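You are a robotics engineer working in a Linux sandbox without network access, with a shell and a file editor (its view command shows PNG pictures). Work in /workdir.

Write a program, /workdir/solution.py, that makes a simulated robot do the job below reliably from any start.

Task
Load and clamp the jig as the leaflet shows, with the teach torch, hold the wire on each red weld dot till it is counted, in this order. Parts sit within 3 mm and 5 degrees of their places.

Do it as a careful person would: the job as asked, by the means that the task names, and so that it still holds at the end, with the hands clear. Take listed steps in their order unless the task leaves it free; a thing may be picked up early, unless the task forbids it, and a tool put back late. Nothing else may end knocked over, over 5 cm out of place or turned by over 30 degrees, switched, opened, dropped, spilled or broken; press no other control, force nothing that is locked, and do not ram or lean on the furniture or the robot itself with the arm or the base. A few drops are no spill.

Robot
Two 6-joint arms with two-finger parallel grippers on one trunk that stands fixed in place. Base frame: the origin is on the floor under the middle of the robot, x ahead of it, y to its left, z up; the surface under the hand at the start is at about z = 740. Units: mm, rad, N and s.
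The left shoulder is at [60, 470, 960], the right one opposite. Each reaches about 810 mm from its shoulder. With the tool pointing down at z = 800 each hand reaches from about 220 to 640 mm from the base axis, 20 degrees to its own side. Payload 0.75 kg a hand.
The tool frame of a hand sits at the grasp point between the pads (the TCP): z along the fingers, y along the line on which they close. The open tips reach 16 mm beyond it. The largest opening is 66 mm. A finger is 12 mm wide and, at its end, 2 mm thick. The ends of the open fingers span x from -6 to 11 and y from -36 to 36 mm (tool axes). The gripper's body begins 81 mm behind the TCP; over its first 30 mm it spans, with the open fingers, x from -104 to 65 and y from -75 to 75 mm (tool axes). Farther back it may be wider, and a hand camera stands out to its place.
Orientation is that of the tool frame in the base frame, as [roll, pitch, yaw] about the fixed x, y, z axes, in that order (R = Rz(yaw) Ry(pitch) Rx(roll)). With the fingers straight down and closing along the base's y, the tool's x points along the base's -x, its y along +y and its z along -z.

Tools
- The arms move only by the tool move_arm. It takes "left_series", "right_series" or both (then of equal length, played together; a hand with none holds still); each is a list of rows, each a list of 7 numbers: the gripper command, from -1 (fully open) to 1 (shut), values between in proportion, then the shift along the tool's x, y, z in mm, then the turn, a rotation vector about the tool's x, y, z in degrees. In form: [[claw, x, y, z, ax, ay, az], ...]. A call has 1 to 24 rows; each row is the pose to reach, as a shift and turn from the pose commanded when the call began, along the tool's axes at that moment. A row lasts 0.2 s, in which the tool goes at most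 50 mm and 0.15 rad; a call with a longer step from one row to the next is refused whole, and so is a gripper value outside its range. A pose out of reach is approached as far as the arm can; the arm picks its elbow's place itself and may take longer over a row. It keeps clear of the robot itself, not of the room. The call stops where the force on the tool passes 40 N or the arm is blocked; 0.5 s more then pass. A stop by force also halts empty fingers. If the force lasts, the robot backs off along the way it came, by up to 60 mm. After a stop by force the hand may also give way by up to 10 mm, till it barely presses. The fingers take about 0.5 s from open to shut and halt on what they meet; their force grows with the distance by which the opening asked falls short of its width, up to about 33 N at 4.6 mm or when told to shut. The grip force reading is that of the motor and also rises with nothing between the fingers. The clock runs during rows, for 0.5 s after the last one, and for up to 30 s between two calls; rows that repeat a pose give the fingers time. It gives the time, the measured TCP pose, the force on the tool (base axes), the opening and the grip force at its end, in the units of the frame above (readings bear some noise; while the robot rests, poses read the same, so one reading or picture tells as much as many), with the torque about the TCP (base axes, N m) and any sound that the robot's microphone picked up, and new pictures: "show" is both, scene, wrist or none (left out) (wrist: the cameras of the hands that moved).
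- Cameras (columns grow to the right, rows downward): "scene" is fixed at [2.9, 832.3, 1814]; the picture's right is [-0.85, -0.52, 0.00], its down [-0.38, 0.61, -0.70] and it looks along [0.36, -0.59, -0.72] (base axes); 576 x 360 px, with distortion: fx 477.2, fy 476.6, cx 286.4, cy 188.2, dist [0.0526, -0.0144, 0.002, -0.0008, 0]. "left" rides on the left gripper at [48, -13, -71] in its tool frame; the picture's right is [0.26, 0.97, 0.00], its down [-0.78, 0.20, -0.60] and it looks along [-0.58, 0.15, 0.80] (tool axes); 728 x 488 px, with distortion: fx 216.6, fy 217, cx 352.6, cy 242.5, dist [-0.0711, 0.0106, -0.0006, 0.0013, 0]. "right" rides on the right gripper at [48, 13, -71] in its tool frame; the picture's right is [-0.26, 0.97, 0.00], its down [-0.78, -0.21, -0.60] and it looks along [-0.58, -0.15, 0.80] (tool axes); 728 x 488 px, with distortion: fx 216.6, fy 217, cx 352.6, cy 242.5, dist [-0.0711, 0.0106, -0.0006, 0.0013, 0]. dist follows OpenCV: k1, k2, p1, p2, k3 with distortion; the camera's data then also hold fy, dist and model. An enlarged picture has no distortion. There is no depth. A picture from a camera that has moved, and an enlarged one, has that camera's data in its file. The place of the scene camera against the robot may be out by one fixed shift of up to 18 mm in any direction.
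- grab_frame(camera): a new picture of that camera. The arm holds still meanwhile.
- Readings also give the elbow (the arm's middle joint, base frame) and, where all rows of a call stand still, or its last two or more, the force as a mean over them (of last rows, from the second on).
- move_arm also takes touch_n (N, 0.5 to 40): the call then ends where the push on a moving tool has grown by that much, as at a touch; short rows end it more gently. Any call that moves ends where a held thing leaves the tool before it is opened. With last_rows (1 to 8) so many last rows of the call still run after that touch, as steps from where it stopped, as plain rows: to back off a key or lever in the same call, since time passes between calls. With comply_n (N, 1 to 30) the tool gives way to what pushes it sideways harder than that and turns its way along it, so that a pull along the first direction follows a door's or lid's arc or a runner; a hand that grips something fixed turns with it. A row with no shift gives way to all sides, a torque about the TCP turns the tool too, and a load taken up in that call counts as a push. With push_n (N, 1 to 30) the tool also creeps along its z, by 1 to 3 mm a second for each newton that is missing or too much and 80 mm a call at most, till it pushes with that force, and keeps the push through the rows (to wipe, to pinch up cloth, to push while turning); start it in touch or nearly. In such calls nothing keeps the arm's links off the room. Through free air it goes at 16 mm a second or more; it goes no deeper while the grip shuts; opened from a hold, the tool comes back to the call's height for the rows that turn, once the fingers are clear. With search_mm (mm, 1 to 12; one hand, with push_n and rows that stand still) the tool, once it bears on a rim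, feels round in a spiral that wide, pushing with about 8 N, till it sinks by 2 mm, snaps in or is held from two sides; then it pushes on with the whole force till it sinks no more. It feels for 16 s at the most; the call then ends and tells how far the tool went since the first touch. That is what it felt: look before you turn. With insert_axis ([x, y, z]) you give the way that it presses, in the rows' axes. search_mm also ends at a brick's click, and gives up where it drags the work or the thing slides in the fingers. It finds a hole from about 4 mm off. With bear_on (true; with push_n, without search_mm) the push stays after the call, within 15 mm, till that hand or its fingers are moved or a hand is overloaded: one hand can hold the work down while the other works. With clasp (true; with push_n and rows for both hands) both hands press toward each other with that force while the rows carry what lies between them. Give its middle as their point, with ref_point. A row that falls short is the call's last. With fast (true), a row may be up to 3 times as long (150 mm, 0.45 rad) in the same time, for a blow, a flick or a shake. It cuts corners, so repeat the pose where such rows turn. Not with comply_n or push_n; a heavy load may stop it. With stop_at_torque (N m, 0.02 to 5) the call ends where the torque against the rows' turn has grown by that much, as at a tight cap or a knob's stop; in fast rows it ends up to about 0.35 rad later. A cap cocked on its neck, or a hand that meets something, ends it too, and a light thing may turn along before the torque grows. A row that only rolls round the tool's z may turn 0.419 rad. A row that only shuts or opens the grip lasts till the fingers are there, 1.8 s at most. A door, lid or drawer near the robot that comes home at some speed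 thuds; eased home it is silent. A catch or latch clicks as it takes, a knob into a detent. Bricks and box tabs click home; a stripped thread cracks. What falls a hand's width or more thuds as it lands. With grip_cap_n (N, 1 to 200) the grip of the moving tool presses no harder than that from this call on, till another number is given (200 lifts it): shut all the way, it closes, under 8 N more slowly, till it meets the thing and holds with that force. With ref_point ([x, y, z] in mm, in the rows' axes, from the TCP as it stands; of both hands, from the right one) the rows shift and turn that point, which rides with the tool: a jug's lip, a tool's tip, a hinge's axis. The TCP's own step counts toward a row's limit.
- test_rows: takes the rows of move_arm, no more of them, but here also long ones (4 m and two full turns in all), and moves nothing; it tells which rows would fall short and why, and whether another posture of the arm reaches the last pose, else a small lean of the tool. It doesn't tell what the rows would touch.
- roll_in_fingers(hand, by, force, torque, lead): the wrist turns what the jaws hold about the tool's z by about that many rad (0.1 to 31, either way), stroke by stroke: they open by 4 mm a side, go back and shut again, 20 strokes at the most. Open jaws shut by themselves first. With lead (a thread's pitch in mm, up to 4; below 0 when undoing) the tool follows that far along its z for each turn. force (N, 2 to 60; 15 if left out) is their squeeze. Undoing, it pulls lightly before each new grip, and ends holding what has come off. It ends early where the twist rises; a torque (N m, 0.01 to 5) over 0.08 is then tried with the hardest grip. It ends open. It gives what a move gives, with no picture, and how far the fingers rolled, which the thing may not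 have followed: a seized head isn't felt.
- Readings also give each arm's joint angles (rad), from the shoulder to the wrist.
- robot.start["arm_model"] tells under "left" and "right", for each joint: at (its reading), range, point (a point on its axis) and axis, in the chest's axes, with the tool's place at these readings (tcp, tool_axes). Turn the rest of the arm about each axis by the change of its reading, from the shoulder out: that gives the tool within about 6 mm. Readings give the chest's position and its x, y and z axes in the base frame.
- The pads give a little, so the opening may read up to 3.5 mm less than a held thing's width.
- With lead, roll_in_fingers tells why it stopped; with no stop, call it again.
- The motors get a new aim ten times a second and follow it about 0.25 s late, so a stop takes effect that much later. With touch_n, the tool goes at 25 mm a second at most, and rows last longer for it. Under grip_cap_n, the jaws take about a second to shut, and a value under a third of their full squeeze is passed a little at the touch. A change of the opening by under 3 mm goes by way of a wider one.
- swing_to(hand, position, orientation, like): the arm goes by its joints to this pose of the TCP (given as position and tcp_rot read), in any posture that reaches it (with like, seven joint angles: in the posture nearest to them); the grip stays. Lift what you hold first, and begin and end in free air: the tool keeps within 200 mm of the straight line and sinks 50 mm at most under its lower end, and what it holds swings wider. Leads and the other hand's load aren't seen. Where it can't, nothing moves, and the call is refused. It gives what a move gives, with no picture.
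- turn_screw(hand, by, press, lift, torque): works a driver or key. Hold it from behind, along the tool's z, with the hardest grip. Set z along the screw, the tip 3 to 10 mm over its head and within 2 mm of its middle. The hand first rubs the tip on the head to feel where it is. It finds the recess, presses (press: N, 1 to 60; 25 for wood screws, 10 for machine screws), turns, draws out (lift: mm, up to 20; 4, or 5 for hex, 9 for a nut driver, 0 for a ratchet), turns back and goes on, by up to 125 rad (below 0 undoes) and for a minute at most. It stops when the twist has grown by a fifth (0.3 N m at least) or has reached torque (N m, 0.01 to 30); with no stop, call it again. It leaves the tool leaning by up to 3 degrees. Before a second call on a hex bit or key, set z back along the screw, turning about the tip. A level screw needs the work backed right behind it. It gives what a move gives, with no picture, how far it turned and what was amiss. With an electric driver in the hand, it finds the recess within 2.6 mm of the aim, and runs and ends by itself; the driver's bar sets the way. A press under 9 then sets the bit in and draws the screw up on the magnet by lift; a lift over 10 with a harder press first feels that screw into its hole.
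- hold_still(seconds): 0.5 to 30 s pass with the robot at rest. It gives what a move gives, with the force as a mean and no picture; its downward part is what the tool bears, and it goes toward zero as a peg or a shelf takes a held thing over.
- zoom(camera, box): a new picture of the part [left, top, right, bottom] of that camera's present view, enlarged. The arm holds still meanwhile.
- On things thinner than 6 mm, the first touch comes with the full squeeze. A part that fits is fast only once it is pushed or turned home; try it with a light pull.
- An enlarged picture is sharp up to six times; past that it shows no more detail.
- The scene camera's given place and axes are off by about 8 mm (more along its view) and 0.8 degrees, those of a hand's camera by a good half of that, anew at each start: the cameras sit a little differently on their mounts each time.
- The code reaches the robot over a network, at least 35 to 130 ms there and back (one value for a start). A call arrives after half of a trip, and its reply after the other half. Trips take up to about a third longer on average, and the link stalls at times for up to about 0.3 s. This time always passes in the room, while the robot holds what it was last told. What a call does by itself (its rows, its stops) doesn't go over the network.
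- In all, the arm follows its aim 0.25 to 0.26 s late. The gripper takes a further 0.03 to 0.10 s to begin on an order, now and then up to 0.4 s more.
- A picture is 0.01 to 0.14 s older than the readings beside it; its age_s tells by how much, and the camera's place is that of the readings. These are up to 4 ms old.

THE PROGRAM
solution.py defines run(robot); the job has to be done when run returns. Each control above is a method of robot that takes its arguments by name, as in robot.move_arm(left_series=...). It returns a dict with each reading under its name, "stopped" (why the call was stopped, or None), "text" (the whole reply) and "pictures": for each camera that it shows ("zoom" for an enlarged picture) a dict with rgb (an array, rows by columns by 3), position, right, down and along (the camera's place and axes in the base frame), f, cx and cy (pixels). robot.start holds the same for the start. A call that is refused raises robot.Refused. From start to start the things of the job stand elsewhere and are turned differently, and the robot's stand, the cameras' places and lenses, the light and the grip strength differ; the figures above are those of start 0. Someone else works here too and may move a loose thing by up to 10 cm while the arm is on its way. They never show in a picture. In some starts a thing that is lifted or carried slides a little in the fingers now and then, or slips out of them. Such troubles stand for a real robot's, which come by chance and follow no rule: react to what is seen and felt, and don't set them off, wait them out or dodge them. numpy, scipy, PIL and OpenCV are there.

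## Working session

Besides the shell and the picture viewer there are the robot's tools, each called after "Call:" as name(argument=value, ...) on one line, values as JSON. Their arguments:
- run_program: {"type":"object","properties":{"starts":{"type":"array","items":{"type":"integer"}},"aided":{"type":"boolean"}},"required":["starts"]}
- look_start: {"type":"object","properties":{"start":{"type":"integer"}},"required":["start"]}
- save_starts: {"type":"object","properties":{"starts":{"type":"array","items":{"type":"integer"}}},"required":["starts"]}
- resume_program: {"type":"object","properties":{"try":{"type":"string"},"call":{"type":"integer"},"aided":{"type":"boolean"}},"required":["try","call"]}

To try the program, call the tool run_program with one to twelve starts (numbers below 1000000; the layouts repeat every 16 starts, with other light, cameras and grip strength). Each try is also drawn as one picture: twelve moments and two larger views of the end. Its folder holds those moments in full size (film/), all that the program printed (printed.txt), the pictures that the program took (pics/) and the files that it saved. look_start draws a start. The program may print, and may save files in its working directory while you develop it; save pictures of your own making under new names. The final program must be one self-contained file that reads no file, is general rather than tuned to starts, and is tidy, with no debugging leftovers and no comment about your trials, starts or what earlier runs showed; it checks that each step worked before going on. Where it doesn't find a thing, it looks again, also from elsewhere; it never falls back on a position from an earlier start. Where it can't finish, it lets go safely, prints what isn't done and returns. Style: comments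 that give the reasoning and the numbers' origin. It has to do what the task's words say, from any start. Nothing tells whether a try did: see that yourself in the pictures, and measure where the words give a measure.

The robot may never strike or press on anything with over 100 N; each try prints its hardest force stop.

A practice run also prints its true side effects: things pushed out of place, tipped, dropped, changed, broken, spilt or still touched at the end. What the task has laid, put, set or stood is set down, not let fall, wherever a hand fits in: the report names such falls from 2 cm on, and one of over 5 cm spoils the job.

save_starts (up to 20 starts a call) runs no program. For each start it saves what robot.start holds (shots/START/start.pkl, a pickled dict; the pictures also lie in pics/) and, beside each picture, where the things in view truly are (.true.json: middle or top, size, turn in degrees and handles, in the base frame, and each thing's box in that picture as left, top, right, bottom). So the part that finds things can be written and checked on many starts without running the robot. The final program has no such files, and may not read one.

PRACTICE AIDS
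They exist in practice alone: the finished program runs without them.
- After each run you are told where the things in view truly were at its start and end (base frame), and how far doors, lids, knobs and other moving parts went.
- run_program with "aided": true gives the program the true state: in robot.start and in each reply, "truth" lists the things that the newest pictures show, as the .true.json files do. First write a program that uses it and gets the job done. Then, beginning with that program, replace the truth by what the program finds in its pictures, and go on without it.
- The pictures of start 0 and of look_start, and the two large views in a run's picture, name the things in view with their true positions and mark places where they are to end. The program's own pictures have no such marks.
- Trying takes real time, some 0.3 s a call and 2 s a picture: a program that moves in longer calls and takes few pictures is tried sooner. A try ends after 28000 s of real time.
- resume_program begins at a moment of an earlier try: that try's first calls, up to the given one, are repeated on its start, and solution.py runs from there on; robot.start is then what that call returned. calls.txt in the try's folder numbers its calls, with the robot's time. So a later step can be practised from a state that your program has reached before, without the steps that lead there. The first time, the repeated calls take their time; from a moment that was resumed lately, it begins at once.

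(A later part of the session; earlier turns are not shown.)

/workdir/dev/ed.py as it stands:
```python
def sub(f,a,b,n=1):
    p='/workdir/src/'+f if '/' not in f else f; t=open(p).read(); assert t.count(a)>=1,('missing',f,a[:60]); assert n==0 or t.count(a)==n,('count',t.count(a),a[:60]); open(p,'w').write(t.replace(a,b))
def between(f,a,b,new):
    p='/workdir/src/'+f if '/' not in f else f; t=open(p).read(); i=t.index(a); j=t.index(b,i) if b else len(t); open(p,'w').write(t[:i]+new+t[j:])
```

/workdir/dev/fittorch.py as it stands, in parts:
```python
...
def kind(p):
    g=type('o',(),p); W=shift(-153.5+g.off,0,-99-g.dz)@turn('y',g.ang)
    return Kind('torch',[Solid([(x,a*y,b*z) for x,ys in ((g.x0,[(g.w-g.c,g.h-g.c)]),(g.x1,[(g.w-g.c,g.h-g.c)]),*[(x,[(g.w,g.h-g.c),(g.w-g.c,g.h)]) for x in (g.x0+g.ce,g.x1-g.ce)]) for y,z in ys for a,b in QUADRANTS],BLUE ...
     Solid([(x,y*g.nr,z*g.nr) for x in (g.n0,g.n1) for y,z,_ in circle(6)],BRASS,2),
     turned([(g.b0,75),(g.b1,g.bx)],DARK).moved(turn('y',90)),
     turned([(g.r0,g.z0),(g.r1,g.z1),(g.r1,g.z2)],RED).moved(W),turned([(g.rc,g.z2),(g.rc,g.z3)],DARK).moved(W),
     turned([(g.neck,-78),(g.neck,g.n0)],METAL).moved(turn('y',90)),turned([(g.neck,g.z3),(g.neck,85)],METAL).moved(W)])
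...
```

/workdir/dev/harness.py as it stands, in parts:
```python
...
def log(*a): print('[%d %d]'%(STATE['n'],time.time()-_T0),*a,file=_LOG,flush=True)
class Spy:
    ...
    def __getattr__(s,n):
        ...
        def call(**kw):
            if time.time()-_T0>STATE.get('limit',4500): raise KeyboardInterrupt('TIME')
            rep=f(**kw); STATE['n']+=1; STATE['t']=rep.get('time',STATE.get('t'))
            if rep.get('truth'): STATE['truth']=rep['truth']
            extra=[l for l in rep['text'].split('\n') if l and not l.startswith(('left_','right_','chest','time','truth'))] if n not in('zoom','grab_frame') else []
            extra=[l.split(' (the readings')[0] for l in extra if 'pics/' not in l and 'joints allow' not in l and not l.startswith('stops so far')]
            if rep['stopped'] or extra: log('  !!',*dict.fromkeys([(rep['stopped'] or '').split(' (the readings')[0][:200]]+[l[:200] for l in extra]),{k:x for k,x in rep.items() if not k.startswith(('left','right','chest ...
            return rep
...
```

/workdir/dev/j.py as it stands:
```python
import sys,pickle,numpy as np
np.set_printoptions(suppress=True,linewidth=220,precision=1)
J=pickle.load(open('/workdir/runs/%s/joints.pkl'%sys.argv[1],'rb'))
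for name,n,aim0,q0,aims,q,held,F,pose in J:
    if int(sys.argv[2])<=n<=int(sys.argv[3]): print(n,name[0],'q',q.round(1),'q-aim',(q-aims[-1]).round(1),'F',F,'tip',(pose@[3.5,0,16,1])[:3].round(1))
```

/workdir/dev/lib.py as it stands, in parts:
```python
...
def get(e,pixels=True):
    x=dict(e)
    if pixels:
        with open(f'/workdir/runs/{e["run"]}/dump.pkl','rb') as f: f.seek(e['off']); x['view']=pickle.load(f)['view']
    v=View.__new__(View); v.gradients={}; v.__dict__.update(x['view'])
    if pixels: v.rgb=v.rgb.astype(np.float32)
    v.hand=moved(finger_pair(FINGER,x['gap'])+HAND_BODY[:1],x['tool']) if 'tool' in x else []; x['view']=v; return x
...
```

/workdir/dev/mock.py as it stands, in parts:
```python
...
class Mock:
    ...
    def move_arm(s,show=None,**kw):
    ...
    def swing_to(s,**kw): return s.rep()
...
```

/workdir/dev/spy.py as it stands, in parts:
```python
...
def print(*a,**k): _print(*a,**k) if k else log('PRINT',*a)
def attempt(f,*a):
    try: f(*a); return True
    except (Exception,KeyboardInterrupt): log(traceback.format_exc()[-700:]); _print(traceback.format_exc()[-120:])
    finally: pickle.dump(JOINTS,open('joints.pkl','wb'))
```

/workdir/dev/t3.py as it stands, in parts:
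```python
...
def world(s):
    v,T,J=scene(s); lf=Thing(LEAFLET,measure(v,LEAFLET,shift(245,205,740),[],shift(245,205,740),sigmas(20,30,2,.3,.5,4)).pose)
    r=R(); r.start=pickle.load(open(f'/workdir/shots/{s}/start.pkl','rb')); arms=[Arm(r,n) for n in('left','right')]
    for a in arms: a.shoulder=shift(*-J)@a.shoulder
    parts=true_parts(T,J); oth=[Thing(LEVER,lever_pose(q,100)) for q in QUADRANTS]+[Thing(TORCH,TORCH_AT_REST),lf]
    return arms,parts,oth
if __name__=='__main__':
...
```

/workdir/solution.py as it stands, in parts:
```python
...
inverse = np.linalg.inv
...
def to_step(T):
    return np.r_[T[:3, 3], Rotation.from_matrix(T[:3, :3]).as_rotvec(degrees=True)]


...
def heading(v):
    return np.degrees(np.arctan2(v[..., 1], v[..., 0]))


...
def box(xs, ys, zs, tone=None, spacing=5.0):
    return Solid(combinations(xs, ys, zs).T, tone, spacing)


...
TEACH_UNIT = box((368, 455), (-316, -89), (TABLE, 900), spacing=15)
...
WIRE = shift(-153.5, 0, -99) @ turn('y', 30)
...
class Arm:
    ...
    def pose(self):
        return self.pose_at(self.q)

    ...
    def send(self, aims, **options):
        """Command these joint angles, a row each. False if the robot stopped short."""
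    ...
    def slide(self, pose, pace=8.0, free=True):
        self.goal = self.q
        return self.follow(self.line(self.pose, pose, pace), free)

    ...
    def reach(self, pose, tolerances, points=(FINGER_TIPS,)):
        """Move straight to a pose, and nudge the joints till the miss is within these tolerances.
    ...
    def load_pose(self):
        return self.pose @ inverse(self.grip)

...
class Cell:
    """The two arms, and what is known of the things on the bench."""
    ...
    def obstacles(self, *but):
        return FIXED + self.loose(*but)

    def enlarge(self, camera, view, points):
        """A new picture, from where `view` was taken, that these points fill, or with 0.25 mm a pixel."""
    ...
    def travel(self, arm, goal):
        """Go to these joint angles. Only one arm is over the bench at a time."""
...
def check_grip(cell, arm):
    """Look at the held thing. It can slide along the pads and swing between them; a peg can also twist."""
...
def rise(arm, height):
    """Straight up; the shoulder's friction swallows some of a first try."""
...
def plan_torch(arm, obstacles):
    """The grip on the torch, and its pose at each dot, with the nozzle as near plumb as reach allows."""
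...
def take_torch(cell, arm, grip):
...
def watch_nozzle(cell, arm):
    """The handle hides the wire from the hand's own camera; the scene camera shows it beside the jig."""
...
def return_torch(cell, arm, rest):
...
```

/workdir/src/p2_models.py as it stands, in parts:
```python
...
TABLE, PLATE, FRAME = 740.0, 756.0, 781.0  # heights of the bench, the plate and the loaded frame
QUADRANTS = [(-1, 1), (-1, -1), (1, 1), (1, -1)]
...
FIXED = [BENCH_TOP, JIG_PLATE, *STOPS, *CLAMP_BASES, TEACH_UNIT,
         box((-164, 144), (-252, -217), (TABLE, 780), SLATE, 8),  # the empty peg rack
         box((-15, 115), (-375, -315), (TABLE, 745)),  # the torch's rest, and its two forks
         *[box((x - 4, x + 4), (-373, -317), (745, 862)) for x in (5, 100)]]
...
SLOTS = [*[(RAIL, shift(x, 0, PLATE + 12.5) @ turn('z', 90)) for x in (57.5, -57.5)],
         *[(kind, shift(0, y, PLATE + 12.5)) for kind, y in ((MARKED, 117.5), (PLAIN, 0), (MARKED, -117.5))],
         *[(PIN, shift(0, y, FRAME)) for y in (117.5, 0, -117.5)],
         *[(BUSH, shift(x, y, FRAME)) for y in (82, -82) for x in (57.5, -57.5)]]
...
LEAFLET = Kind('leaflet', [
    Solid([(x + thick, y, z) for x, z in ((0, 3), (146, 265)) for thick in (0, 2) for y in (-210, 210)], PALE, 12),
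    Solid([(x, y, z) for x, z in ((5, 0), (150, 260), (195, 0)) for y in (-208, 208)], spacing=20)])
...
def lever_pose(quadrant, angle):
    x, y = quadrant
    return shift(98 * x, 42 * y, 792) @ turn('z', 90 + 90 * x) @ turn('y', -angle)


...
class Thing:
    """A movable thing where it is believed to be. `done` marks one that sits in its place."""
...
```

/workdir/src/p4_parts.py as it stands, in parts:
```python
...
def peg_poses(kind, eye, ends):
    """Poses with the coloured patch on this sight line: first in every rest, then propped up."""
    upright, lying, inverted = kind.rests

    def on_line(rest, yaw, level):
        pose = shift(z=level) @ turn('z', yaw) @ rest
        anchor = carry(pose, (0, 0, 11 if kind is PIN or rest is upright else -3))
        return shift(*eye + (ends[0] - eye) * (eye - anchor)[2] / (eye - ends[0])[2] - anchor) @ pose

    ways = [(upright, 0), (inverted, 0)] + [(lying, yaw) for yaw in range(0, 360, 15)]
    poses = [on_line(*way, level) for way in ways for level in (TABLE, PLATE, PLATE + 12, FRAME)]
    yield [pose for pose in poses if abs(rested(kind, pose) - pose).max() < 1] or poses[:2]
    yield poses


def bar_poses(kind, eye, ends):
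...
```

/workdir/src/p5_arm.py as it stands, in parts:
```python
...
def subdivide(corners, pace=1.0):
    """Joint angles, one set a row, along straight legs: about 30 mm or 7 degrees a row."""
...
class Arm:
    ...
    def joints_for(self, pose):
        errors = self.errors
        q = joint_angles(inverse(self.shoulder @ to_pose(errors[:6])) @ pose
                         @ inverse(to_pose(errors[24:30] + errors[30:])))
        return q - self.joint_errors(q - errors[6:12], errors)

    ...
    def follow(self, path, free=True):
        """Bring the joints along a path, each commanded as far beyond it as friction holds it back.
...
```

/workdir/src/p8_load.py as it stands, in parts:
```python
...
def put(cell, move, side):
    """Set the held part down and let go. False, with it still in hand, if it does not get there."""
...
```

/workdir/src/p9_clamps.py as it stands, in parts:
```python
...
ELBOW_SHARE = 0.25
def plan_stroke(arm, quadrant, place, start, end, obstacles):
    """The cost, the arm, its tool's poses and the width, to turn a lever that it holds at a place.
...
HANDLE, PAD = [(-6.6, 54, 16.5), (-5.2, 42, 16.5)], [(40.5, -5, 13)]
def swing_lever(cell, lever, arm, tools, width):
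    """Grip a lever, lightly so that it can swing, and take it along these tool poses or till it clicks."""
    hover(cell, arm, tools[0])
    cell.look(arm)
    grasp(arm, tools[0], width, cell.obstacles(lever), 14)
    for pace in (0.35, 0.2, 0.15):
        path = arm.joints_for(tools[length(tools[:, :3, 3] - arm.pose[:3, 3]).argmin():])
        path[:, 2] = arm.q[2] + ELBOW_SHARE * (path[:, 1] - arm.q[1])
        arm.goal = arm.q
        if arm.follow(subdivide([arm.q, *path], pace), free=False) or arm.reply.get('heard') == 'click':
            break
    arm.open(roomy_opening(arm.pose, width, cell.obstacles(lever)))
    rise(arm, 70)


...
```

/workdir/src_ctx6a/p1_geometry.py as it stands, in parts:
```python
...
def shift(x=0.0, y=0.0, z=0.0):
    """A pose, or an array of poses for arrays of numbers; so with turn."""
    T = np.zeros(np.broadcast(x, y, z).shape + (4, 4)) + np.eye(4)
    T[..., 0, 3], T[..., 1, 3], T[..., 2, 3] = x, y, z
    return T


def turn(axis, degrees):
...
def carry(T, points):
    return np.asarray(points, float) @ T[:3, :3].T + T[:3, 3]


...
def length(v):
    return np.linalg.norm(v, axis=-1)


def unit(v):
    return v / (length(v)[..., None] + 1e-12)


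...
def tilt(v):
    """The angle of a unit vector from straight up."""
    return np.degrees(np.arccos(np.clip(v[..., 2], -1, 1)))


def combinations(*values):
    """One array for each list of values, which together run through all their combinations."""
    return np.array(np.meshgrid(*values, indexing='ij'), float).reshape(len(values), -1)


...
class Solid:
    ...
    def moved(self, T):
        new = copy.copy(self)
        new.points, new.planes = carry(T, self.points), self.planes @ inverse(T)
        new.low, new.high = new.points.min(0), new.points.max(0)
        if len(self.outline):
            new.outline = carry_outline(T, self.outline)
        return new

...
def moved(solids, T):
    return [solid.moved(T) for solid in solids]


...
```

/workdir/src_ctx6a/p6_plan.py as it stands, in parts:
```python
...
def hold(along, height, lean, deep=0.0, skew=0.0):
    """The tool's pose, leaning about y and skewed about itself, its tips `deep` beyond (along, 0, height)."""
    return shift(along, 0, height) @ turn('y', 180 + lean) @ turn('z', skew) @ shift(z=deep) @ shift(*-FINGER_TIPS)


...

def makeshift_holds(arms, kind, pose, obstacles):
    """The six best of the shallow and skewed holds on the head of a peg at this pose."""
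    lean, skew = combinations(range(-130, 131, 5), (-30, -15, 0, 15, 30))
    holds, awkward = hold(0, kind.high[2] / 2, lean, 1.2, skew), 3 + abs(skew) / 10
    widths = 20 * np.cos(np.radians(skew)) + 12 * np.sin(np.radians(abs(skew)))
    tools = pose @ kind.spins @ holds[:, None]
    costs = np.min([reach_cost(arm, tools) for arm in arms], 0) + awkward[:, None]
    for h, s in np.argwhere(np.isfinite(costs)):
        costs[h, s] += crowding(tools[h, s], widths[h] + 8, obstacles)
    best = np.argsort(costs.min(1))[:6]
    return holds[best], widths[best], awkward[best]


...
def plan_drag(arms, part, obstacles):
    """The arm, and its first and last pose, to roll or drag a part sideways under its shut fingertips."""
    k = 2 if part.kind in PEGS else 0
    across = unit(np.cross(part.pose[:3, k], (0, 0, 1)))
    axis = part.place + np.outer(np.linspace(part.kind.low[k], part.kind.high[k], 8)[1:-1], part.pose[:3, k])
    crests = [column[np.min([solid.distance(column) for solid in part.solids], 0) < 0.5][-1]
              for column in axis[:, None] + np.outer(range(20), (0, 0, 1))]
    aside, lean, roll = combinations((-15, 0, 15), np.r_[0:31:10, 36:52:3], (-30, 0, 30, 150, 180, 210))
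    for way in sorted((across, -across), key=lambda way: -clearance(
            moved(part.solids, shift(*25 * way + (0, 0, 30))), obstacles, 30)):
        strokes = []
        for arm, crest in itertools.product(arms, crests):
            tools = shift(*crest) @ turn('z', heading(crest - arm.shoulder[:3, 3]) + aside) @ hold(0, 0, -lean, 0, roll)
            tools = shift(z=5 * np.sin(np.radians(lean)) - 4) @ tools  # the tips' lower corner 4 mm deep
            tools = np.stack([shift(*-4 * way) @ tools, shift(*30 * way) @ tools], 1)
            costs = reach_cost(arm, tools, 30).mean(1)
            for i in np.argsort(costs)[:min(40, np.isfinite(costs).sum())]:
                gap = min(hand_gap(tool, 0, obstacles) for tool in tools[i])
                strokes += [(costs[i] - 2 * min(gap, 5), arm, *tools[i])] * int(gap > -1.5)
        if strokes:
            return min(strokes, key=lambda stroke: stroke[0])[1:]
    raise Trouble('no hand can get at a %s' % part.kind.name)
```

```bash
cd /workdir/dev && export OMP_NUM_THREADS=1 OPENBLAS_NUM_THREADS=1; python3 - <<'E'
from ed import *
sub('p9_clamps.py',"""        path[:, 2] = arm.q[2] + ELBOW_SHARE * (path[:, 1] - arm.q[1])
        arm.goal = arm.q
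        if arm.follow(subdivide([arm.q, *path], pace), free=False)""","""        path[:, 2] = ELBOW_SHARE * path[:, 1]
        arm.goal = arm.q
        if arm.follow(subdivide([arm.q, *path - path[0] + arm.q], pace), free=False)""")
between('p6_plan.py','def makeshift_holds','    tools = pose @ kind.spins @ holds[:, None]','''def makeshift_holds(arms, kind, pose, obstacles):
    """The six best of the shallow and skewed holds on a peg at this pose: by its head, or end to end."""
    lean, skew = combinations(range(-130, 131, 5), (-30, -15, 0, 15, 30))
    spin, slope, askew, flip = combinations((0, 4, 8), (90, 98), (-15, 0, 15), (-90, 90))
    holds = np.r_[hold(0, kind.high[2] / 2, lean, 1.2, skew),
                  turn('z', spin) @ hold(0, (kind.low[2] + kind.high[2]) / 2, slope, 0, askew + flip)]
    widths = np.r_[20 * np.cos(np.radians(skew)) + 12 * np.sin(np.radians(abs(skew))),
                   kind.high[2] - kind.low[2] + abs(askew) / 8]
    awkward = np.r_[3 + abs(skew) / 10, 6 + abs(askew) / 5]
''')
sub('p6_plan.py',"""        for arm, crest in itertools.product(arms, crests):
""","""        nearing = [arm for arm in arms if way @ unit(part.place - arm.shoulder[:3, 3]) < 0.2]
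        for arm, crest in itertools.product(nearing, crests):
""")
sub('p4_parts.py',"""    yield poses

""","""    yield poses + [on_line(shift(z=-carry(turn('y', lean), kind.points)[:, 2].min()) @ turn('y', lean), yaw, level)
                   for lean in (25, 50, 115) for yaw in range(0, 360, 30) for level in (TABLE, PLATE)]

""")
sub('/workdir/dev/t3.py',"    return arms,parts,oth","    st=Thing(LEAFLET,shift()); st.solids=[STAND.moved(shift(*-J))]\n    return arms,parts,oth+[st]")
E
cat > t4.py <<'E'
from t3 import *
for s in map(int,sys.argv[1:]):
    arms,parts,oth=world(s); parts=[Thing(k,p) for k,p in SLOTS]; t0=time.time(); out=[]
    for k in np.argsort([-min(length(a.shoulder[:3,3]-l.place) for a in arms) for l in oth[:4]]):
        obs=FIXED+sum([t.solids for t in parts+oth if t is not oth[k]],[]); angle=100
        for _ in range(2):
            for places,end in ((HANDLE,-10),(PAD,25)):
                S=sorted(filter(None,[plan_stroke(a,QUADRANTS[k],p,angle,end,obs) for p in places for a in arms]),key=lambda x:x[0])
                if S: break
            if not S: out.append('FAIL'); break
            c,a,T,w=S[0]; q=a.joints_for(T); out.append('%s%s%s %.1f e%.0f>%.0f lean%.0f>%.0f dev%.1f y%.1f'%(QUADRANTS[k],a.name[0],'H' if end<0 else 'P',c,q[0,2],q[-1,2],tilt(-T[0,:3,2]),tilt(-T[-1,:3,2]),np.ptp(q[:,2]-.25*q[:,1]),abs(T[:,2,1]).max()))
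            if end<0: break
            angle=42
        oth[k].put(lever_pose(QUADRANTS[k],0))
    print(s,' | '.join(out).replace(', ',','),round(time.time()-t0),flush=True)
E
(python3 t4.py 0 1 4 5 6 & python3 t4.py 7 10 11 15; wait)
```

```text
0 (1,1)lP 2.2 e55>54 lean58>34 dev0.0 y0.3 | (1,1)lH 2.9 e52>51 lean54>47 dev0.0 y0.2 | (1,-1)rH 5.7 e46>44 lean37>24 dev0.0 y0.0 | (-1,1)lH 0.1 e65>64 lean0>17 dev0.0 y0.0 | (-1,-1)rH 0.1 e89>87 lean0>16 dev0.0 y0.0 27
7 (1,-1)lP 1.5 e60>59 lean55>33 dev0.0 y0.3 | (1,-1)lH 2.1 e55>54 lean51>45 dev0.0 y0.2 | (1,1)lH 3.0 e54>52 lean37>24 dev0.0 y0.0 | (-1,-1)lH 0.1 e71>69 lean0>17 dev0.0 y0.0 | (-1,1)lH 0.1 e94>92 lean0>16 dev0.0 y0.0 29
1 (1,1)rH 5.2 e49>47 lean45>27 dev0.0 y0.0 | (1,-1)rH 1.6 e61>59 lean31>19 dev0.0 y0.0 | (-1,1)rH 0.1 e95>93 lean0>16 dev0.0 y0.0 | (-1,-1)rH 0.1 e109>107 lean0>16 dev0.0 y0.0 22
10 (1,-1)lH 2.0 e57>55 lean34>21 dev0.0 y0.0 | (1,1)lH 0.9 e61>60 lean16>5 dev0.0 y0.0 | (-1,-1)lH 0.1 e93>92 lean0>16 dev0.0 y0.0 | (-1,1)lH 0.1 e112>110 lean0>16 dev0.0 y0.0 23
4 (1,1)rH 3.3 e52>50 lean37>24 dev0.0 y0.0 | (1,-1)rH 1.4 e62>60 lean25>13 dev0.0 y0.0 | (-1,1)rH 0.1 e93>91 lean0>16 dev0.0 y0.0 | (-1,-1)rH 0.1 e110>108 lean0>16 dev0.0 y0.0 23
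11 (1,1)rH 0.9 e61>59 lean25>10 dev0.0 y0.0 | (1,-1)rH 0.7 e60>59 lean12>1 dev0.0 y0.0 | (-1,1)rH 0.1 e113>111 lean0>16 dev0.0 y0.0 | (-1,-1)rH 0.2 e126>123 lean0>15 dev0.0 y0.0 22
5 (1,1)rH 3.2 e53>51 lean37>24 dev0.0 y0.0 | (1,-1)rH 1.1 e60>58 lean19>8 dev0.0 y0.0 | (-1,1)rH 0.1 e88>86 lean0>16 dev0.0 y0.0 | (-1,-1)rH 0.1 e108>106 lean0>16 dev0.0 y0.0 22
15 (1,1)rH 0.6 e64>62 lean22>8 dev0.0 y0.0 | (1,-1)rH 0.3 e63>61 lean4>7 dev0.0 y0.0 | (-1,1)rH 0.1 e111>109 lean0>16 dev0.0 y0.0 | (-1,-1)rH 0.2 e127>124 lean0>15 dev0.0 y0.0 22
6 (1,1)rP 2.0 e55>55 lean58>35 dev0.0 y0.3 | (1,1)rH 3.8 e51>50 lean57>47 dev0.0 y0.2 | (1,-1)rP 0.7 e61>61 lean42>29 dev0.0 y0.0 | (1,-1)rH 1.1 e60>60 lean40>33 dev0.0 y0.2 | (-1,1)rH 0.1 e70>68 lean0>16 dev0.0 y0.0 | (-1,-1)rH 0.1 e91>90 lean0>16 dev0.0 y0.0 31
```

```bash
cd /workdir/dev && export OMP_NUM_THREADS=1 OPENBLAS_NUM_THREADS=1; cat >> spy.py <<'E'
def resumed(robot):
    """Set up as at a start, from a loaded jig."""
    if robot.start['time']<5: return False
    for n,p in (('left',[286.0,250.7,1052.4]),('right',[320.6,-317.9,1099.8])):
        if robot.start[n+'_position'][2]<950: robot.move_arm(**{n+'_series':[[-1,0,0,-25*k,0,0,0] for k in range(1,5)]})
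    for n,p in sorted((('left',[286.0,250.7,1052.4]),('right',[320.6,-317.9,1099.8])),key=lambda a:-robot.start[a[0]+'_position'][0]):
        robot.swing_to(hand=n,position=p,orientation=[3.14,0,3.14],like=[.7 if n=='left' else .53,-.1,0,1.6,0,1.7,.7 if n=='left' else .53])
    robot.start=robot.move_arm(left_series=[[-1,0,0,0,0,0,0]]*4,right_series=[[-1,0,0,0,0,0,0]]*4,show='both'); return True
def tt(): return [((np.array(t['centre'])-STATE['J']*(1,1,0)),t['yaw'],t['tilt']) for t in STATE['truth'] if t['name'].endswith('torch')] if 'J' in STATE else ''
E
cat > exp5_run.py <<'E'
def display(c): c.enlarge('scene',c.scene,TEACH_UNIT.points)
def cable(c): c.enlarge('scene',c.scene,box((-60,380),(-520,-200),(740,1000)).points)
def probe(c,a,pose,offs):
    c.travel(a,a.joints_for(shift(z=25)@offs[0]@pose@a.grip)); check_grip(c,a)
    wire=[carry(inverse(a.grip),WIRE[:3,3])]; dot=(pose@WIRE)[:3,3]
    for i,o in enumerate(offs):
        n=STATE['heard']=0
        if i==0 or offs[i-1][2,3]<=0 or o[2,2]<1: a.reach(shift(z=10)@o@pose@a.grip,(1,2.5),wire)
        if i==0: watch_nozzle(c,a); wire=[carry(inverse(a.grip),WIRE[:3,3])]; a.reach(shift(z=10)@o@pose@a.grip,(.8,2.5),wire)
        if o[2,2]==1 and o[2,3]>0: a.reach(o@pose@a.grip,(1,1.2),wire)
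        else: a.slide(shift(z=-2)@o@pose@a.grip,2.5,free=False)
        a.send([a.aim]*8); w=(a.load_pose@WIRE)[:3,3]; g=a.grip; watch_nozzle(c,a); log(' probe',(o@pose@WIRE)[:3,3]-dot,'own',w-dot,'scene',(STATE['last'].pose@WIRE)[:3,3]-dot,'tilt %.0f'%tilt((a.load_pose@WIRE)[:3,2]),a.reply['right_contact_force']); a.grip=g
        if STATE['heard']: break
        if not (o[2,2]==1 and o[2,3]>0): rise(a,12)
    rise(a,25); display(c); cable(c)
def torch_test(c):
    a=c.arms[1]; grip,poses=plan_torch(a,c.obstacles(c.torch)); log('TORCH',to_step(grip),[(heading(p[:3,0]).round(),tilt((p@WIRE)[:3,2]).round()) for p in poses]); display(c)
    take_torch(c,a,grip); rest=c.torch.pose; log(' seen',STATE['cal'],STATE['last'].share,STATE['last'].step,'gap',a.gap); check_grip(c,a)
    probe(c,a,poses[1],[shift(y=y) for y in (9,7,5.5,4,2.5,0)])
    probe(c,a,poses[3],[shift(z=z) for z in (10,7.5,5.5,3.5,2,0)])
    W=poses[2]@WIRE; t=tilt(W[:3,2])
    probe(c,a,poses[2],[W@turn('y',s-t)@inverse(W) for s in (38,32,27,22,t+.1)])
    probe(c,a,poses[0],[shift(),shift()])
    c.travel(a,a.joints_for(shift(40,0,170)@rest@a.grip)); cable(c)
    return_torch(c,a,rest); log(' seen',STATE['last'].share,STATE['last'].step,tt())
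def run(robot):
    robot=Spy(robot); again=resumed(robot); J=[t['centre'] for t in STATE['truth'] if t['name']=='small weld jig']
    if J: STATE['J']=np.array(J[0])
    c=Cell(robot)
    if again:
        c.parts=[Thing(k,p) for k,p in SLOTS]
        for p in c.parts: p.done=True
    ok=attempt(c.find_jig)
    if ok and not again: ok=attempt(load_jig,c); ok or attempt(recover,c)
    if ok: ok=attempt(shut_clamps,c)
    if ok: attempt(torch_test,c)
    attempt(c.park,*c.arms); attempt(cable,c); log('END',STATE['t'],np.bincount(STATE.get('nudges',[0])),time.process_time())
E
sed -i "s/            if rep.get('truth'): STATE/            if rep.get('heard'): STATE['heard']=rep['heard']\n&/" harness.py; ./build exp5_run; cat mock.py | tail -25; cd ..; python3 -m pyflakes solution.py 2>&1 | head; sed -n 490,495p runs/013_start16/calls.txt; sed -n 559,563p runs/013_start26/calls.txt
```

```text
        P=[np.eye(4)]+[M.to_pose(r[1:]) for r in rows]
        for a,b in zip(P,P[1:]): d=M.to_step(inverse(a)@b); assert length(d[:3])<=50 and length(d[3:])<=8.59,d
        s.T[n]=s.T[n]@P[-1]; T=s.Ji@s.T[n]; o=33*(1-rows[-1,0]); stop=None
        if n in s.held:
            t,g=s.held[n]
            if t.kind is M.LEVER: q=M.QUADRANTS[s.oth.index(t)]; t.put(min(M.lever_pose(q,np.arange(101)),key=lambda L:length(carry(L,g)-carry(T,(3.5,0,12)))))
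            else: t.put(T@g)
            s.carried+=len(rows)>12
            if o>0: s.drop(n)
            elif len(rows)>12 and s.carried in s.slips and t in s.parts: t.put(t.pose@turn('x',90)); s.drop(n); stop='the held thing left the tool'
        elif o==0 and s.gap[n]>0:
            c=carry(T,(3.5,0,12)); t,x=min(((t,x) for t in s.parts+s.oth for x in t.solids),key=lambda p:p[1].distance(c))
            if x.distance(c)<1: s.held[n]=(t,carry(inverse(t.pose),c) if t.kind is M.LEVER else inverse(T)@t.pose); s.gap[n]=17 if t.kind is M.LEVER else (x.distance(c+np.outer(np.arange(-33,33,.5),T[:3,1]))<0).sum()/2
        if n not in s.held: s.gap[n]=o
        return s.rep([n] if show else [],stop)
    def swing_to(s,**kw): return s.rep()
    def hold_still(s,seconds): s.t+=seconds; return s.rep()
    def grab_frame(s,camera): return s.rep([camera])
    def zoom(s,camera,box): r=s.rep(); r['pictures']['zoom']=s.pic(camera,box); return r
if __name__=='__main__':
    d='/tmp/mock'+sys.argv[1]; os.makedirs(d,exist_ok=True); os.chdir(d); os.system('rm -f dump.pkl')
    r=Mock(int(sys.argv[1]),[int(x) for x in sys.argv[3:]]); G={'__name__':'sol'}; exec(compile(open('/workdir/solution.py').read(),'/workdir/solution.py','exec'),G)
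    if 'L' not in sys.argv[2] and 'E' not in sys.argv[2]: r.parts=[Thing(k,p) for k,p in M.SLOTS]
    if 'STATE' in G: G['STATE']['mode']=sys.argv[2]
    G['run'](r); print('end',[min(round(M.distance_between(k,t.pose,p)) for t in r.parts if t.kind is k) for k,p in M.SLOTS],round(r.t))
python3.13: No module named pyflakes
490 837.6 s move_arm
491 839.6 s move_arm
492 840.4 s move_arm
493 840.5 s zoom
494 844.2 s move_arm
495 845.0 s move_arm
559 1025.0 s move_arm
560 1026.0 s move_arm
561 1031.3 s move_arm
562 1036.1 s move_arm
563 1036.8 s move_arm
```

```bash
cd /workdir/dev && export OMP_NUM_THREADS=1 OPENBLAS_NUM_THREADS=1; sed -i "s/if ok and not again: ok=/if ok and not again and 'L' in STATE.get('mode','L'): ok=/" exp5_run.py; ./build exp5_run; timeout 500 python3 mock.py 0 CT 2>&1 | tail -5; ./lg /tmp/mock0 | tail -12 | cut -c1-200
```

```text
end [0, 0, 0, 0, 0, 0, 0, 0, 0, 0, 0, 0] 378
192 probe [0 0 0] own [0 0 -2] scene [.1 -.1 -2.2] tilt 38 [0, 0, 0]
197 probe [0 0 0] own [.1 -.1 -2] scene [.1 -.1 -2] tilt 32 [0, 0, 0]
202 probe [0 0 0] own [.1 -.1 -2.1] scene [.1 .1 -1.7] tilt 27 [0, 0, 0]
207 probe [0 0 0] own [.1 -.1 -2] scene [.3 -.2 -1.8] tilt 22 [0, 0, 0]
213 probe [0 0 0] own [.1 -.1 -2.1] scene [.2 -.2 -1.9] tilt 24 [0, 0, 0]
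220 grip c(0.60 0.2) 0.88/1 mv 0.3 [-70.6 -3.9 939.4] 
226 probe [0 0 0] own [.3 -.2 -2] scene [.3 0 -1.9] tilt 16 [0, 0, 0]
231 probe [0 0 0] own [.4 -.2 -2] scene [.3 -.1 -1.9] tilt 16 [0, 0, 0]
241 grip c(0.52 0.1) 0.89/1 mv 0.4 [40.6 -345 892.7] 
246 seen 0.8534371247582766 [1 -.1 -3.5 -.3 0 0] 
248 END 377.5000000000003 [33 3] 54.676201653
```

Call:
resume_program(try="013_start16", call=492, aided=true)

```text
start 16: the program ran to its end; ended at 1153 s after 140 calls; force stops 4, the hardest at 40 N; side effects: none; picture: runs/014_start16/film.png
truly, at the start (base frame, mm): long frame rail middle [646.0, 216.0, 752.0], turned -90.0 degrees; long frame rail middle [463.0, 341.0, 752.0], turned -78.0 degrees; marked cross tube middle [348.0, 248.0, 752.0], turned 48.0 degrees; plain cross tube middle [373.0, 371.0, 752.0], turned 76.0 degrees; marked cross tube middle [570.0, 405.0, 752.0], turned -43.0 degrees; weld bush middle [405.0, -86.0, 774.0], turned 90.0 degrees; weld bush middle [453.0, -456.0, 758.0], turned 53.0 degrees; weld bush middle [427.0, -127.0, 774.0], turned -12.0 degrees; weld bush middle [310.0, -319.0, 758.0], turned 92.0 degrees; locating pin middle [517.0, -456.0, 769.0], turned -117.0 degrees; locating pin middle [511.0, -237.0, 769.0], turned -41.0 degrees; teach torch middle [495.0, -385.0, 816.0], turned -180.0 degrees; small weld jig middle [480.0, -40.0, 770.0], turned -90.0 degrees; first jig toggle clamp middle [358.0, 2.0, 795.0], turned to 100.0 degrees (shut 0.0, open 100.0); second jig toggle clamp middle [358.0, -82.0, 795.0], turned to 100.0 degrees (shut 0.0, open 100.0); third jig toggle clamp middle [602.0, 2.0, 795.0], turned to 100.0 degrees (shut 0.0, open 100.0)
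truly, at the end (base frame, mm): long frame rail middle [538.0, -39.0, 768.0], turned -90.0 degrees; long frame rail middle [423.0, -40.0, 768.0], turned -90.0 degrees; marked cross tube middle [480.0, 77.0, 768.0], turned -180.0 degrees; plain cross tube middle [481.0, -40.0, 768.0], turned -180.0 degrees; marked cross tube middle [481.0, -158.0, 768.0], turned -180.0 degrees; weld bush middle [423.0, 42.0, 775.0], turned -45.0 degrees; weld bush middle [423.0, -122.0, 775.0], turned 109.0 degrees; weld bush middle [537.0, 43.0, 775.0], turned 60.0 degrees; weld bush middle [538.0, -121.0, 775.0], turned -91.0 degrees; locating pin middle [480.0, -157.0, 773.0], turned 57.0 degrees; locating pin middle [480.0, -40.0, 773.0], turned 27.0 degrees; locating pin middle [480.0, 77.0, 773.0], turned 100.0 degrees; teach torch middle [495.0, -385.0, 816.0], turned -180.0 degrees; small weld jig middle [480.0, -40.0, 770.0], turned -90.0 degrees; second jig toggle clamp middle [389.0, -82.0, 815.0], turned to -0.0 degrees (shut 0.0, open 100.0); first jig toggle clamp middle [389.0, 2.0, 815.0], turned to -0.0 degrees (shut 0.0, open 100.0)
truly, parts that move: first jig toggle clamp turns from 0 (shut) to 100 (open) degrees: 100 at the start, -0 to 100 on the way, -0 at the end; second jig toggle clamp turns from 0 (shut) to 100 (open) degrees: 100 at the start, -0 to 100 on the way, -0 at the end; third jig toggle clamp turns from 0 (shut) to 100 (open) degrees: 100 at the start, -0 to 100 on the way, -0 at the end; fourth jig toggle clamp turns from 0 (shut) to 100 (open) degrees: 100 at the start, 0 to 100 on the way, 0 at the end
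   raise Trouble('the torch cannot be brought to all dots')
<run_path>.Trouble: the torch cannot be brought to all dots
```

```bash
cd /workdir/dev; ./lg 014_start16 | grep -v '^ \|^$' | cut -c1-200; python3 j.py 014_start16 0 200 | awk '{n=$1} {print}' | grep -E "^($(./lg 014_start16 | grep '!!' | cut -d' ' -f1 | awk '{printf "%d|%d|",$1-1,$1}')0) "
```

```text
14 lever (1, 1) c(0.80 15.0) 98.4 0.93 [100.0, 100.0]
14 swing right 13 [[53.0, 59.0, 53.0, -66.0, 40.0, 107.0], [50.0, 56.0, 52.0, -23.0, 41.0, 53.0]]
33 lever (1, 1) c(0.81 0.5) 32.4 0.95 [35.8, 100.0]
33 swing right 16.5 [[48.0, 59.0, 55.0, -66.0, 27.0, 91.0], [51.0, 57.0, 54.0, -54.0, 36.0, 71.0]]
43 !! heard: click {'heard': 'click'}
49 lever (1, 1) c(0.80 1.2) 0.0 0.94 [-0.0, 100.0]
52 lever (1, -1) c(0.80 0.5) 100.0 0.93 [100.0, -0.0]
52 swing right 16.5 [[43.0, 63.0, 47.0, -38.0, 44.0, 66.0], [43.0, 55.0, 45.0, -21.0, 60.0, 52.0]]
61 !! stopped in row 8 (right hand): the force on the tool passed its limit at 40 N 
62 !! stopped in row 8 (right hand): the force on the tool passed its limit at 40 N 
63 !! stopped in row 9 (right hand): the force on the tool passed its limit at 40 N 
68 lever (1, -1) c(0.84 0.6) 98.6 0.93 [-0.0, 99.9]
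68 swing right 16.5 [[43.0, 62.0, 48.0, -38.0, 45.0, -114.0], [43.0, 55.0, 46.0, -21.0, 60.0, -127.0]]
79 !! stopped in row 16 (right hand): the force on the tool passed its limit at 40 N 
80 !! stopped in row 20 (right hand): the held thing left the tool; the commanded pose is now the measured one 
86 lever (1, -1) c(0.72 1.0) 40.5 0.93 [41.4, -0.0]
86 swing right 16.5 [[39.0, 51.0, 61.0, -16.0, 33.0, -138.0], [43.0, 48.0, 61.0, -25.0, 45.0, -138.0]]
94 !! heard: click {'heard': 'click'}
99 lever (1, -1) c(0.83 0.9) -0.8 0.95 [0.0, -0.0]
102 lever (-1, 1) c(0.83 1.0) 100.7 0.94 [100.0, 100.0]
102 swing right 16.5 [[62.0, 50.0, 64.0, -3.0, 65.0, -116.0], [62.0, 44.0, 63.0, -19.0, 65.0, -109.0]]
115 !! heard: click {'heard': 'click'}
120 lever (-1, 1) c(0.80 0.8) 0.3 0.93 [-0.0, 100.0]
123 lever (-1, -1) c(0.84 0.5) 100.6 0.93 [-0.0, 100.0]
123 swing right 16.5 [[57.0, 37.0, 89.0, -3.0, 53.0, -121.0], [57.0, 30.0, 88.0, -19.0, 53.0, -111.0]]
132 !! heard: click {'heard': 'click'}
137 lever (-1, -1) c(0.82 0.4) 0.3 0.91 [-0.0, -0.0]
137 Traceback (most recent call last):
<run_path>.Trouble: the torch cannot be brought to all dots
140 END 1152.6 [7 6 0 1] 43.343877595
42 r q [ 48.6  59.5  54.6 -66.4  26.1  91.6] q-aim [0.3 0.4 0.9 0.1 0.1 0.7] F [-13.3, -14.7, 6.7] tip [126.9  46.2 820.9]
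43 r q [ 51.1  57.   53.4 -53.7  35.8  72.5] q-aim [-0.5  2.8  0.7  0.5  0.   0.8] F [2.5, -3.4, -10.7] tip [101.5  44.5 832.9]
60 r q [ 43.2  62.6  47.2 -39.1  44.3  65.6] q-aim [0.2 0.6 0.3 0.2 0.3 0.3] F [-12.9, -11.6, 5.3] tip [141.1 -41.7 775.4]
61 r q [ 43.2  62.4  46.9 -38.7  44.8  65.4] q-aim [ -0.2   9.7   1.9 -16.7 -15.2  13.3] F [6.4, 5.5, -0.6] tip [141.3 -41.7 778.1]
62 r q [ 43.2  62.3  46.8 -37.7  45.4  64.6] q-aim [ -0.2   9.5   2.2 -16.1 -15.1  12.6] F [9.0, 10.7, 1.8] tip [139.1 -41.4 778.4]
63 r q [ 43.1  62.3  46.3 -37.1  45.9  63.6] q-aim [ -0.2   9.9   1.8 -16.5 -15.2  12.6] F [6.2, 5.9, -1.6] tip [139.4 -41.7 780.1]
78 r q [  43.4   62.4   47.5  -38.2   45.  -114.5] q-aim [-0.1 -0.6 -0.7 -0.   0.2 -0.4] F [2.8, 1.8, 5.7] tip [141.6 -41.4 776.9]
79 r q [  43.4   61.8   45.8  -32.6   49.4 -119.9] q-aim [ -0.2   7.8   0.9 -11.9 -11.6   8.4] F [5.9, 7.1, 1.2] tip [131.8 -41.6 782.8]
80 r q [  43.1   57.2   44.4  -22.8   57.8 -128.7] q-aim [-0.5  3.5  1.1 -7.8 -7.2  4.8] F [-6.1, -5.4, 0.7] tip [111.1 -39.3 822. ]
93 r q [  38.9   50.9   61.6  -16.8   32.5 -137.4] q-aim [-0.3 -0.8 -0.  -0.1 -0.2  0.2] F [-1.0, -2.8, 4.8] tip [130.  -40.5 814.7]
94 r q [  43.1   49.4   60.   -25.4   44.9 -136.1] q-aim [-0.7  2.   0.4  0.2 -0.4  0.7] F [18.4, 14.9, -10.2] tip [102.1 -41.8 828.5]
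115 r q [  62.5   43.7   62.5  -18.3   65.8 -109.6] q-aim [ 0.2 -1.2 -0.2 -0.2  0.6  0.3] F [-1.4, 3.2, 10.9] tip [-97.7  42.  846.7]
132 r q [  57.4   29.9   88.7  -19.1   52.1 -110.9] q-aim [-0.2 -1.2 -0.  -0.4 -0.1  0.3] F [1.7, 6.2, 12.4] tip [-97.6 -42.  841.1]
```

```bash
cd /workdir; ls; wc -l src/*.py
```

```text
dev
log.txt
pics
runs
sheet.py
shots
solution.py
src
src_ctx3
src_ctx5
src_ctx6a
start0
v
  189 src/p1_geometry.py
  157 src/p2_models.py
  276 src/p3_vision.py
  193 src/p4_parts.py
  268 src/p5_arm.py
  214 src/p6_plan.py
  166 src/p7_cell.py
  276 src/p8_load.py
  115 src/p9_clamps.py
   83 src/pa_torch.py
 1937 total
```

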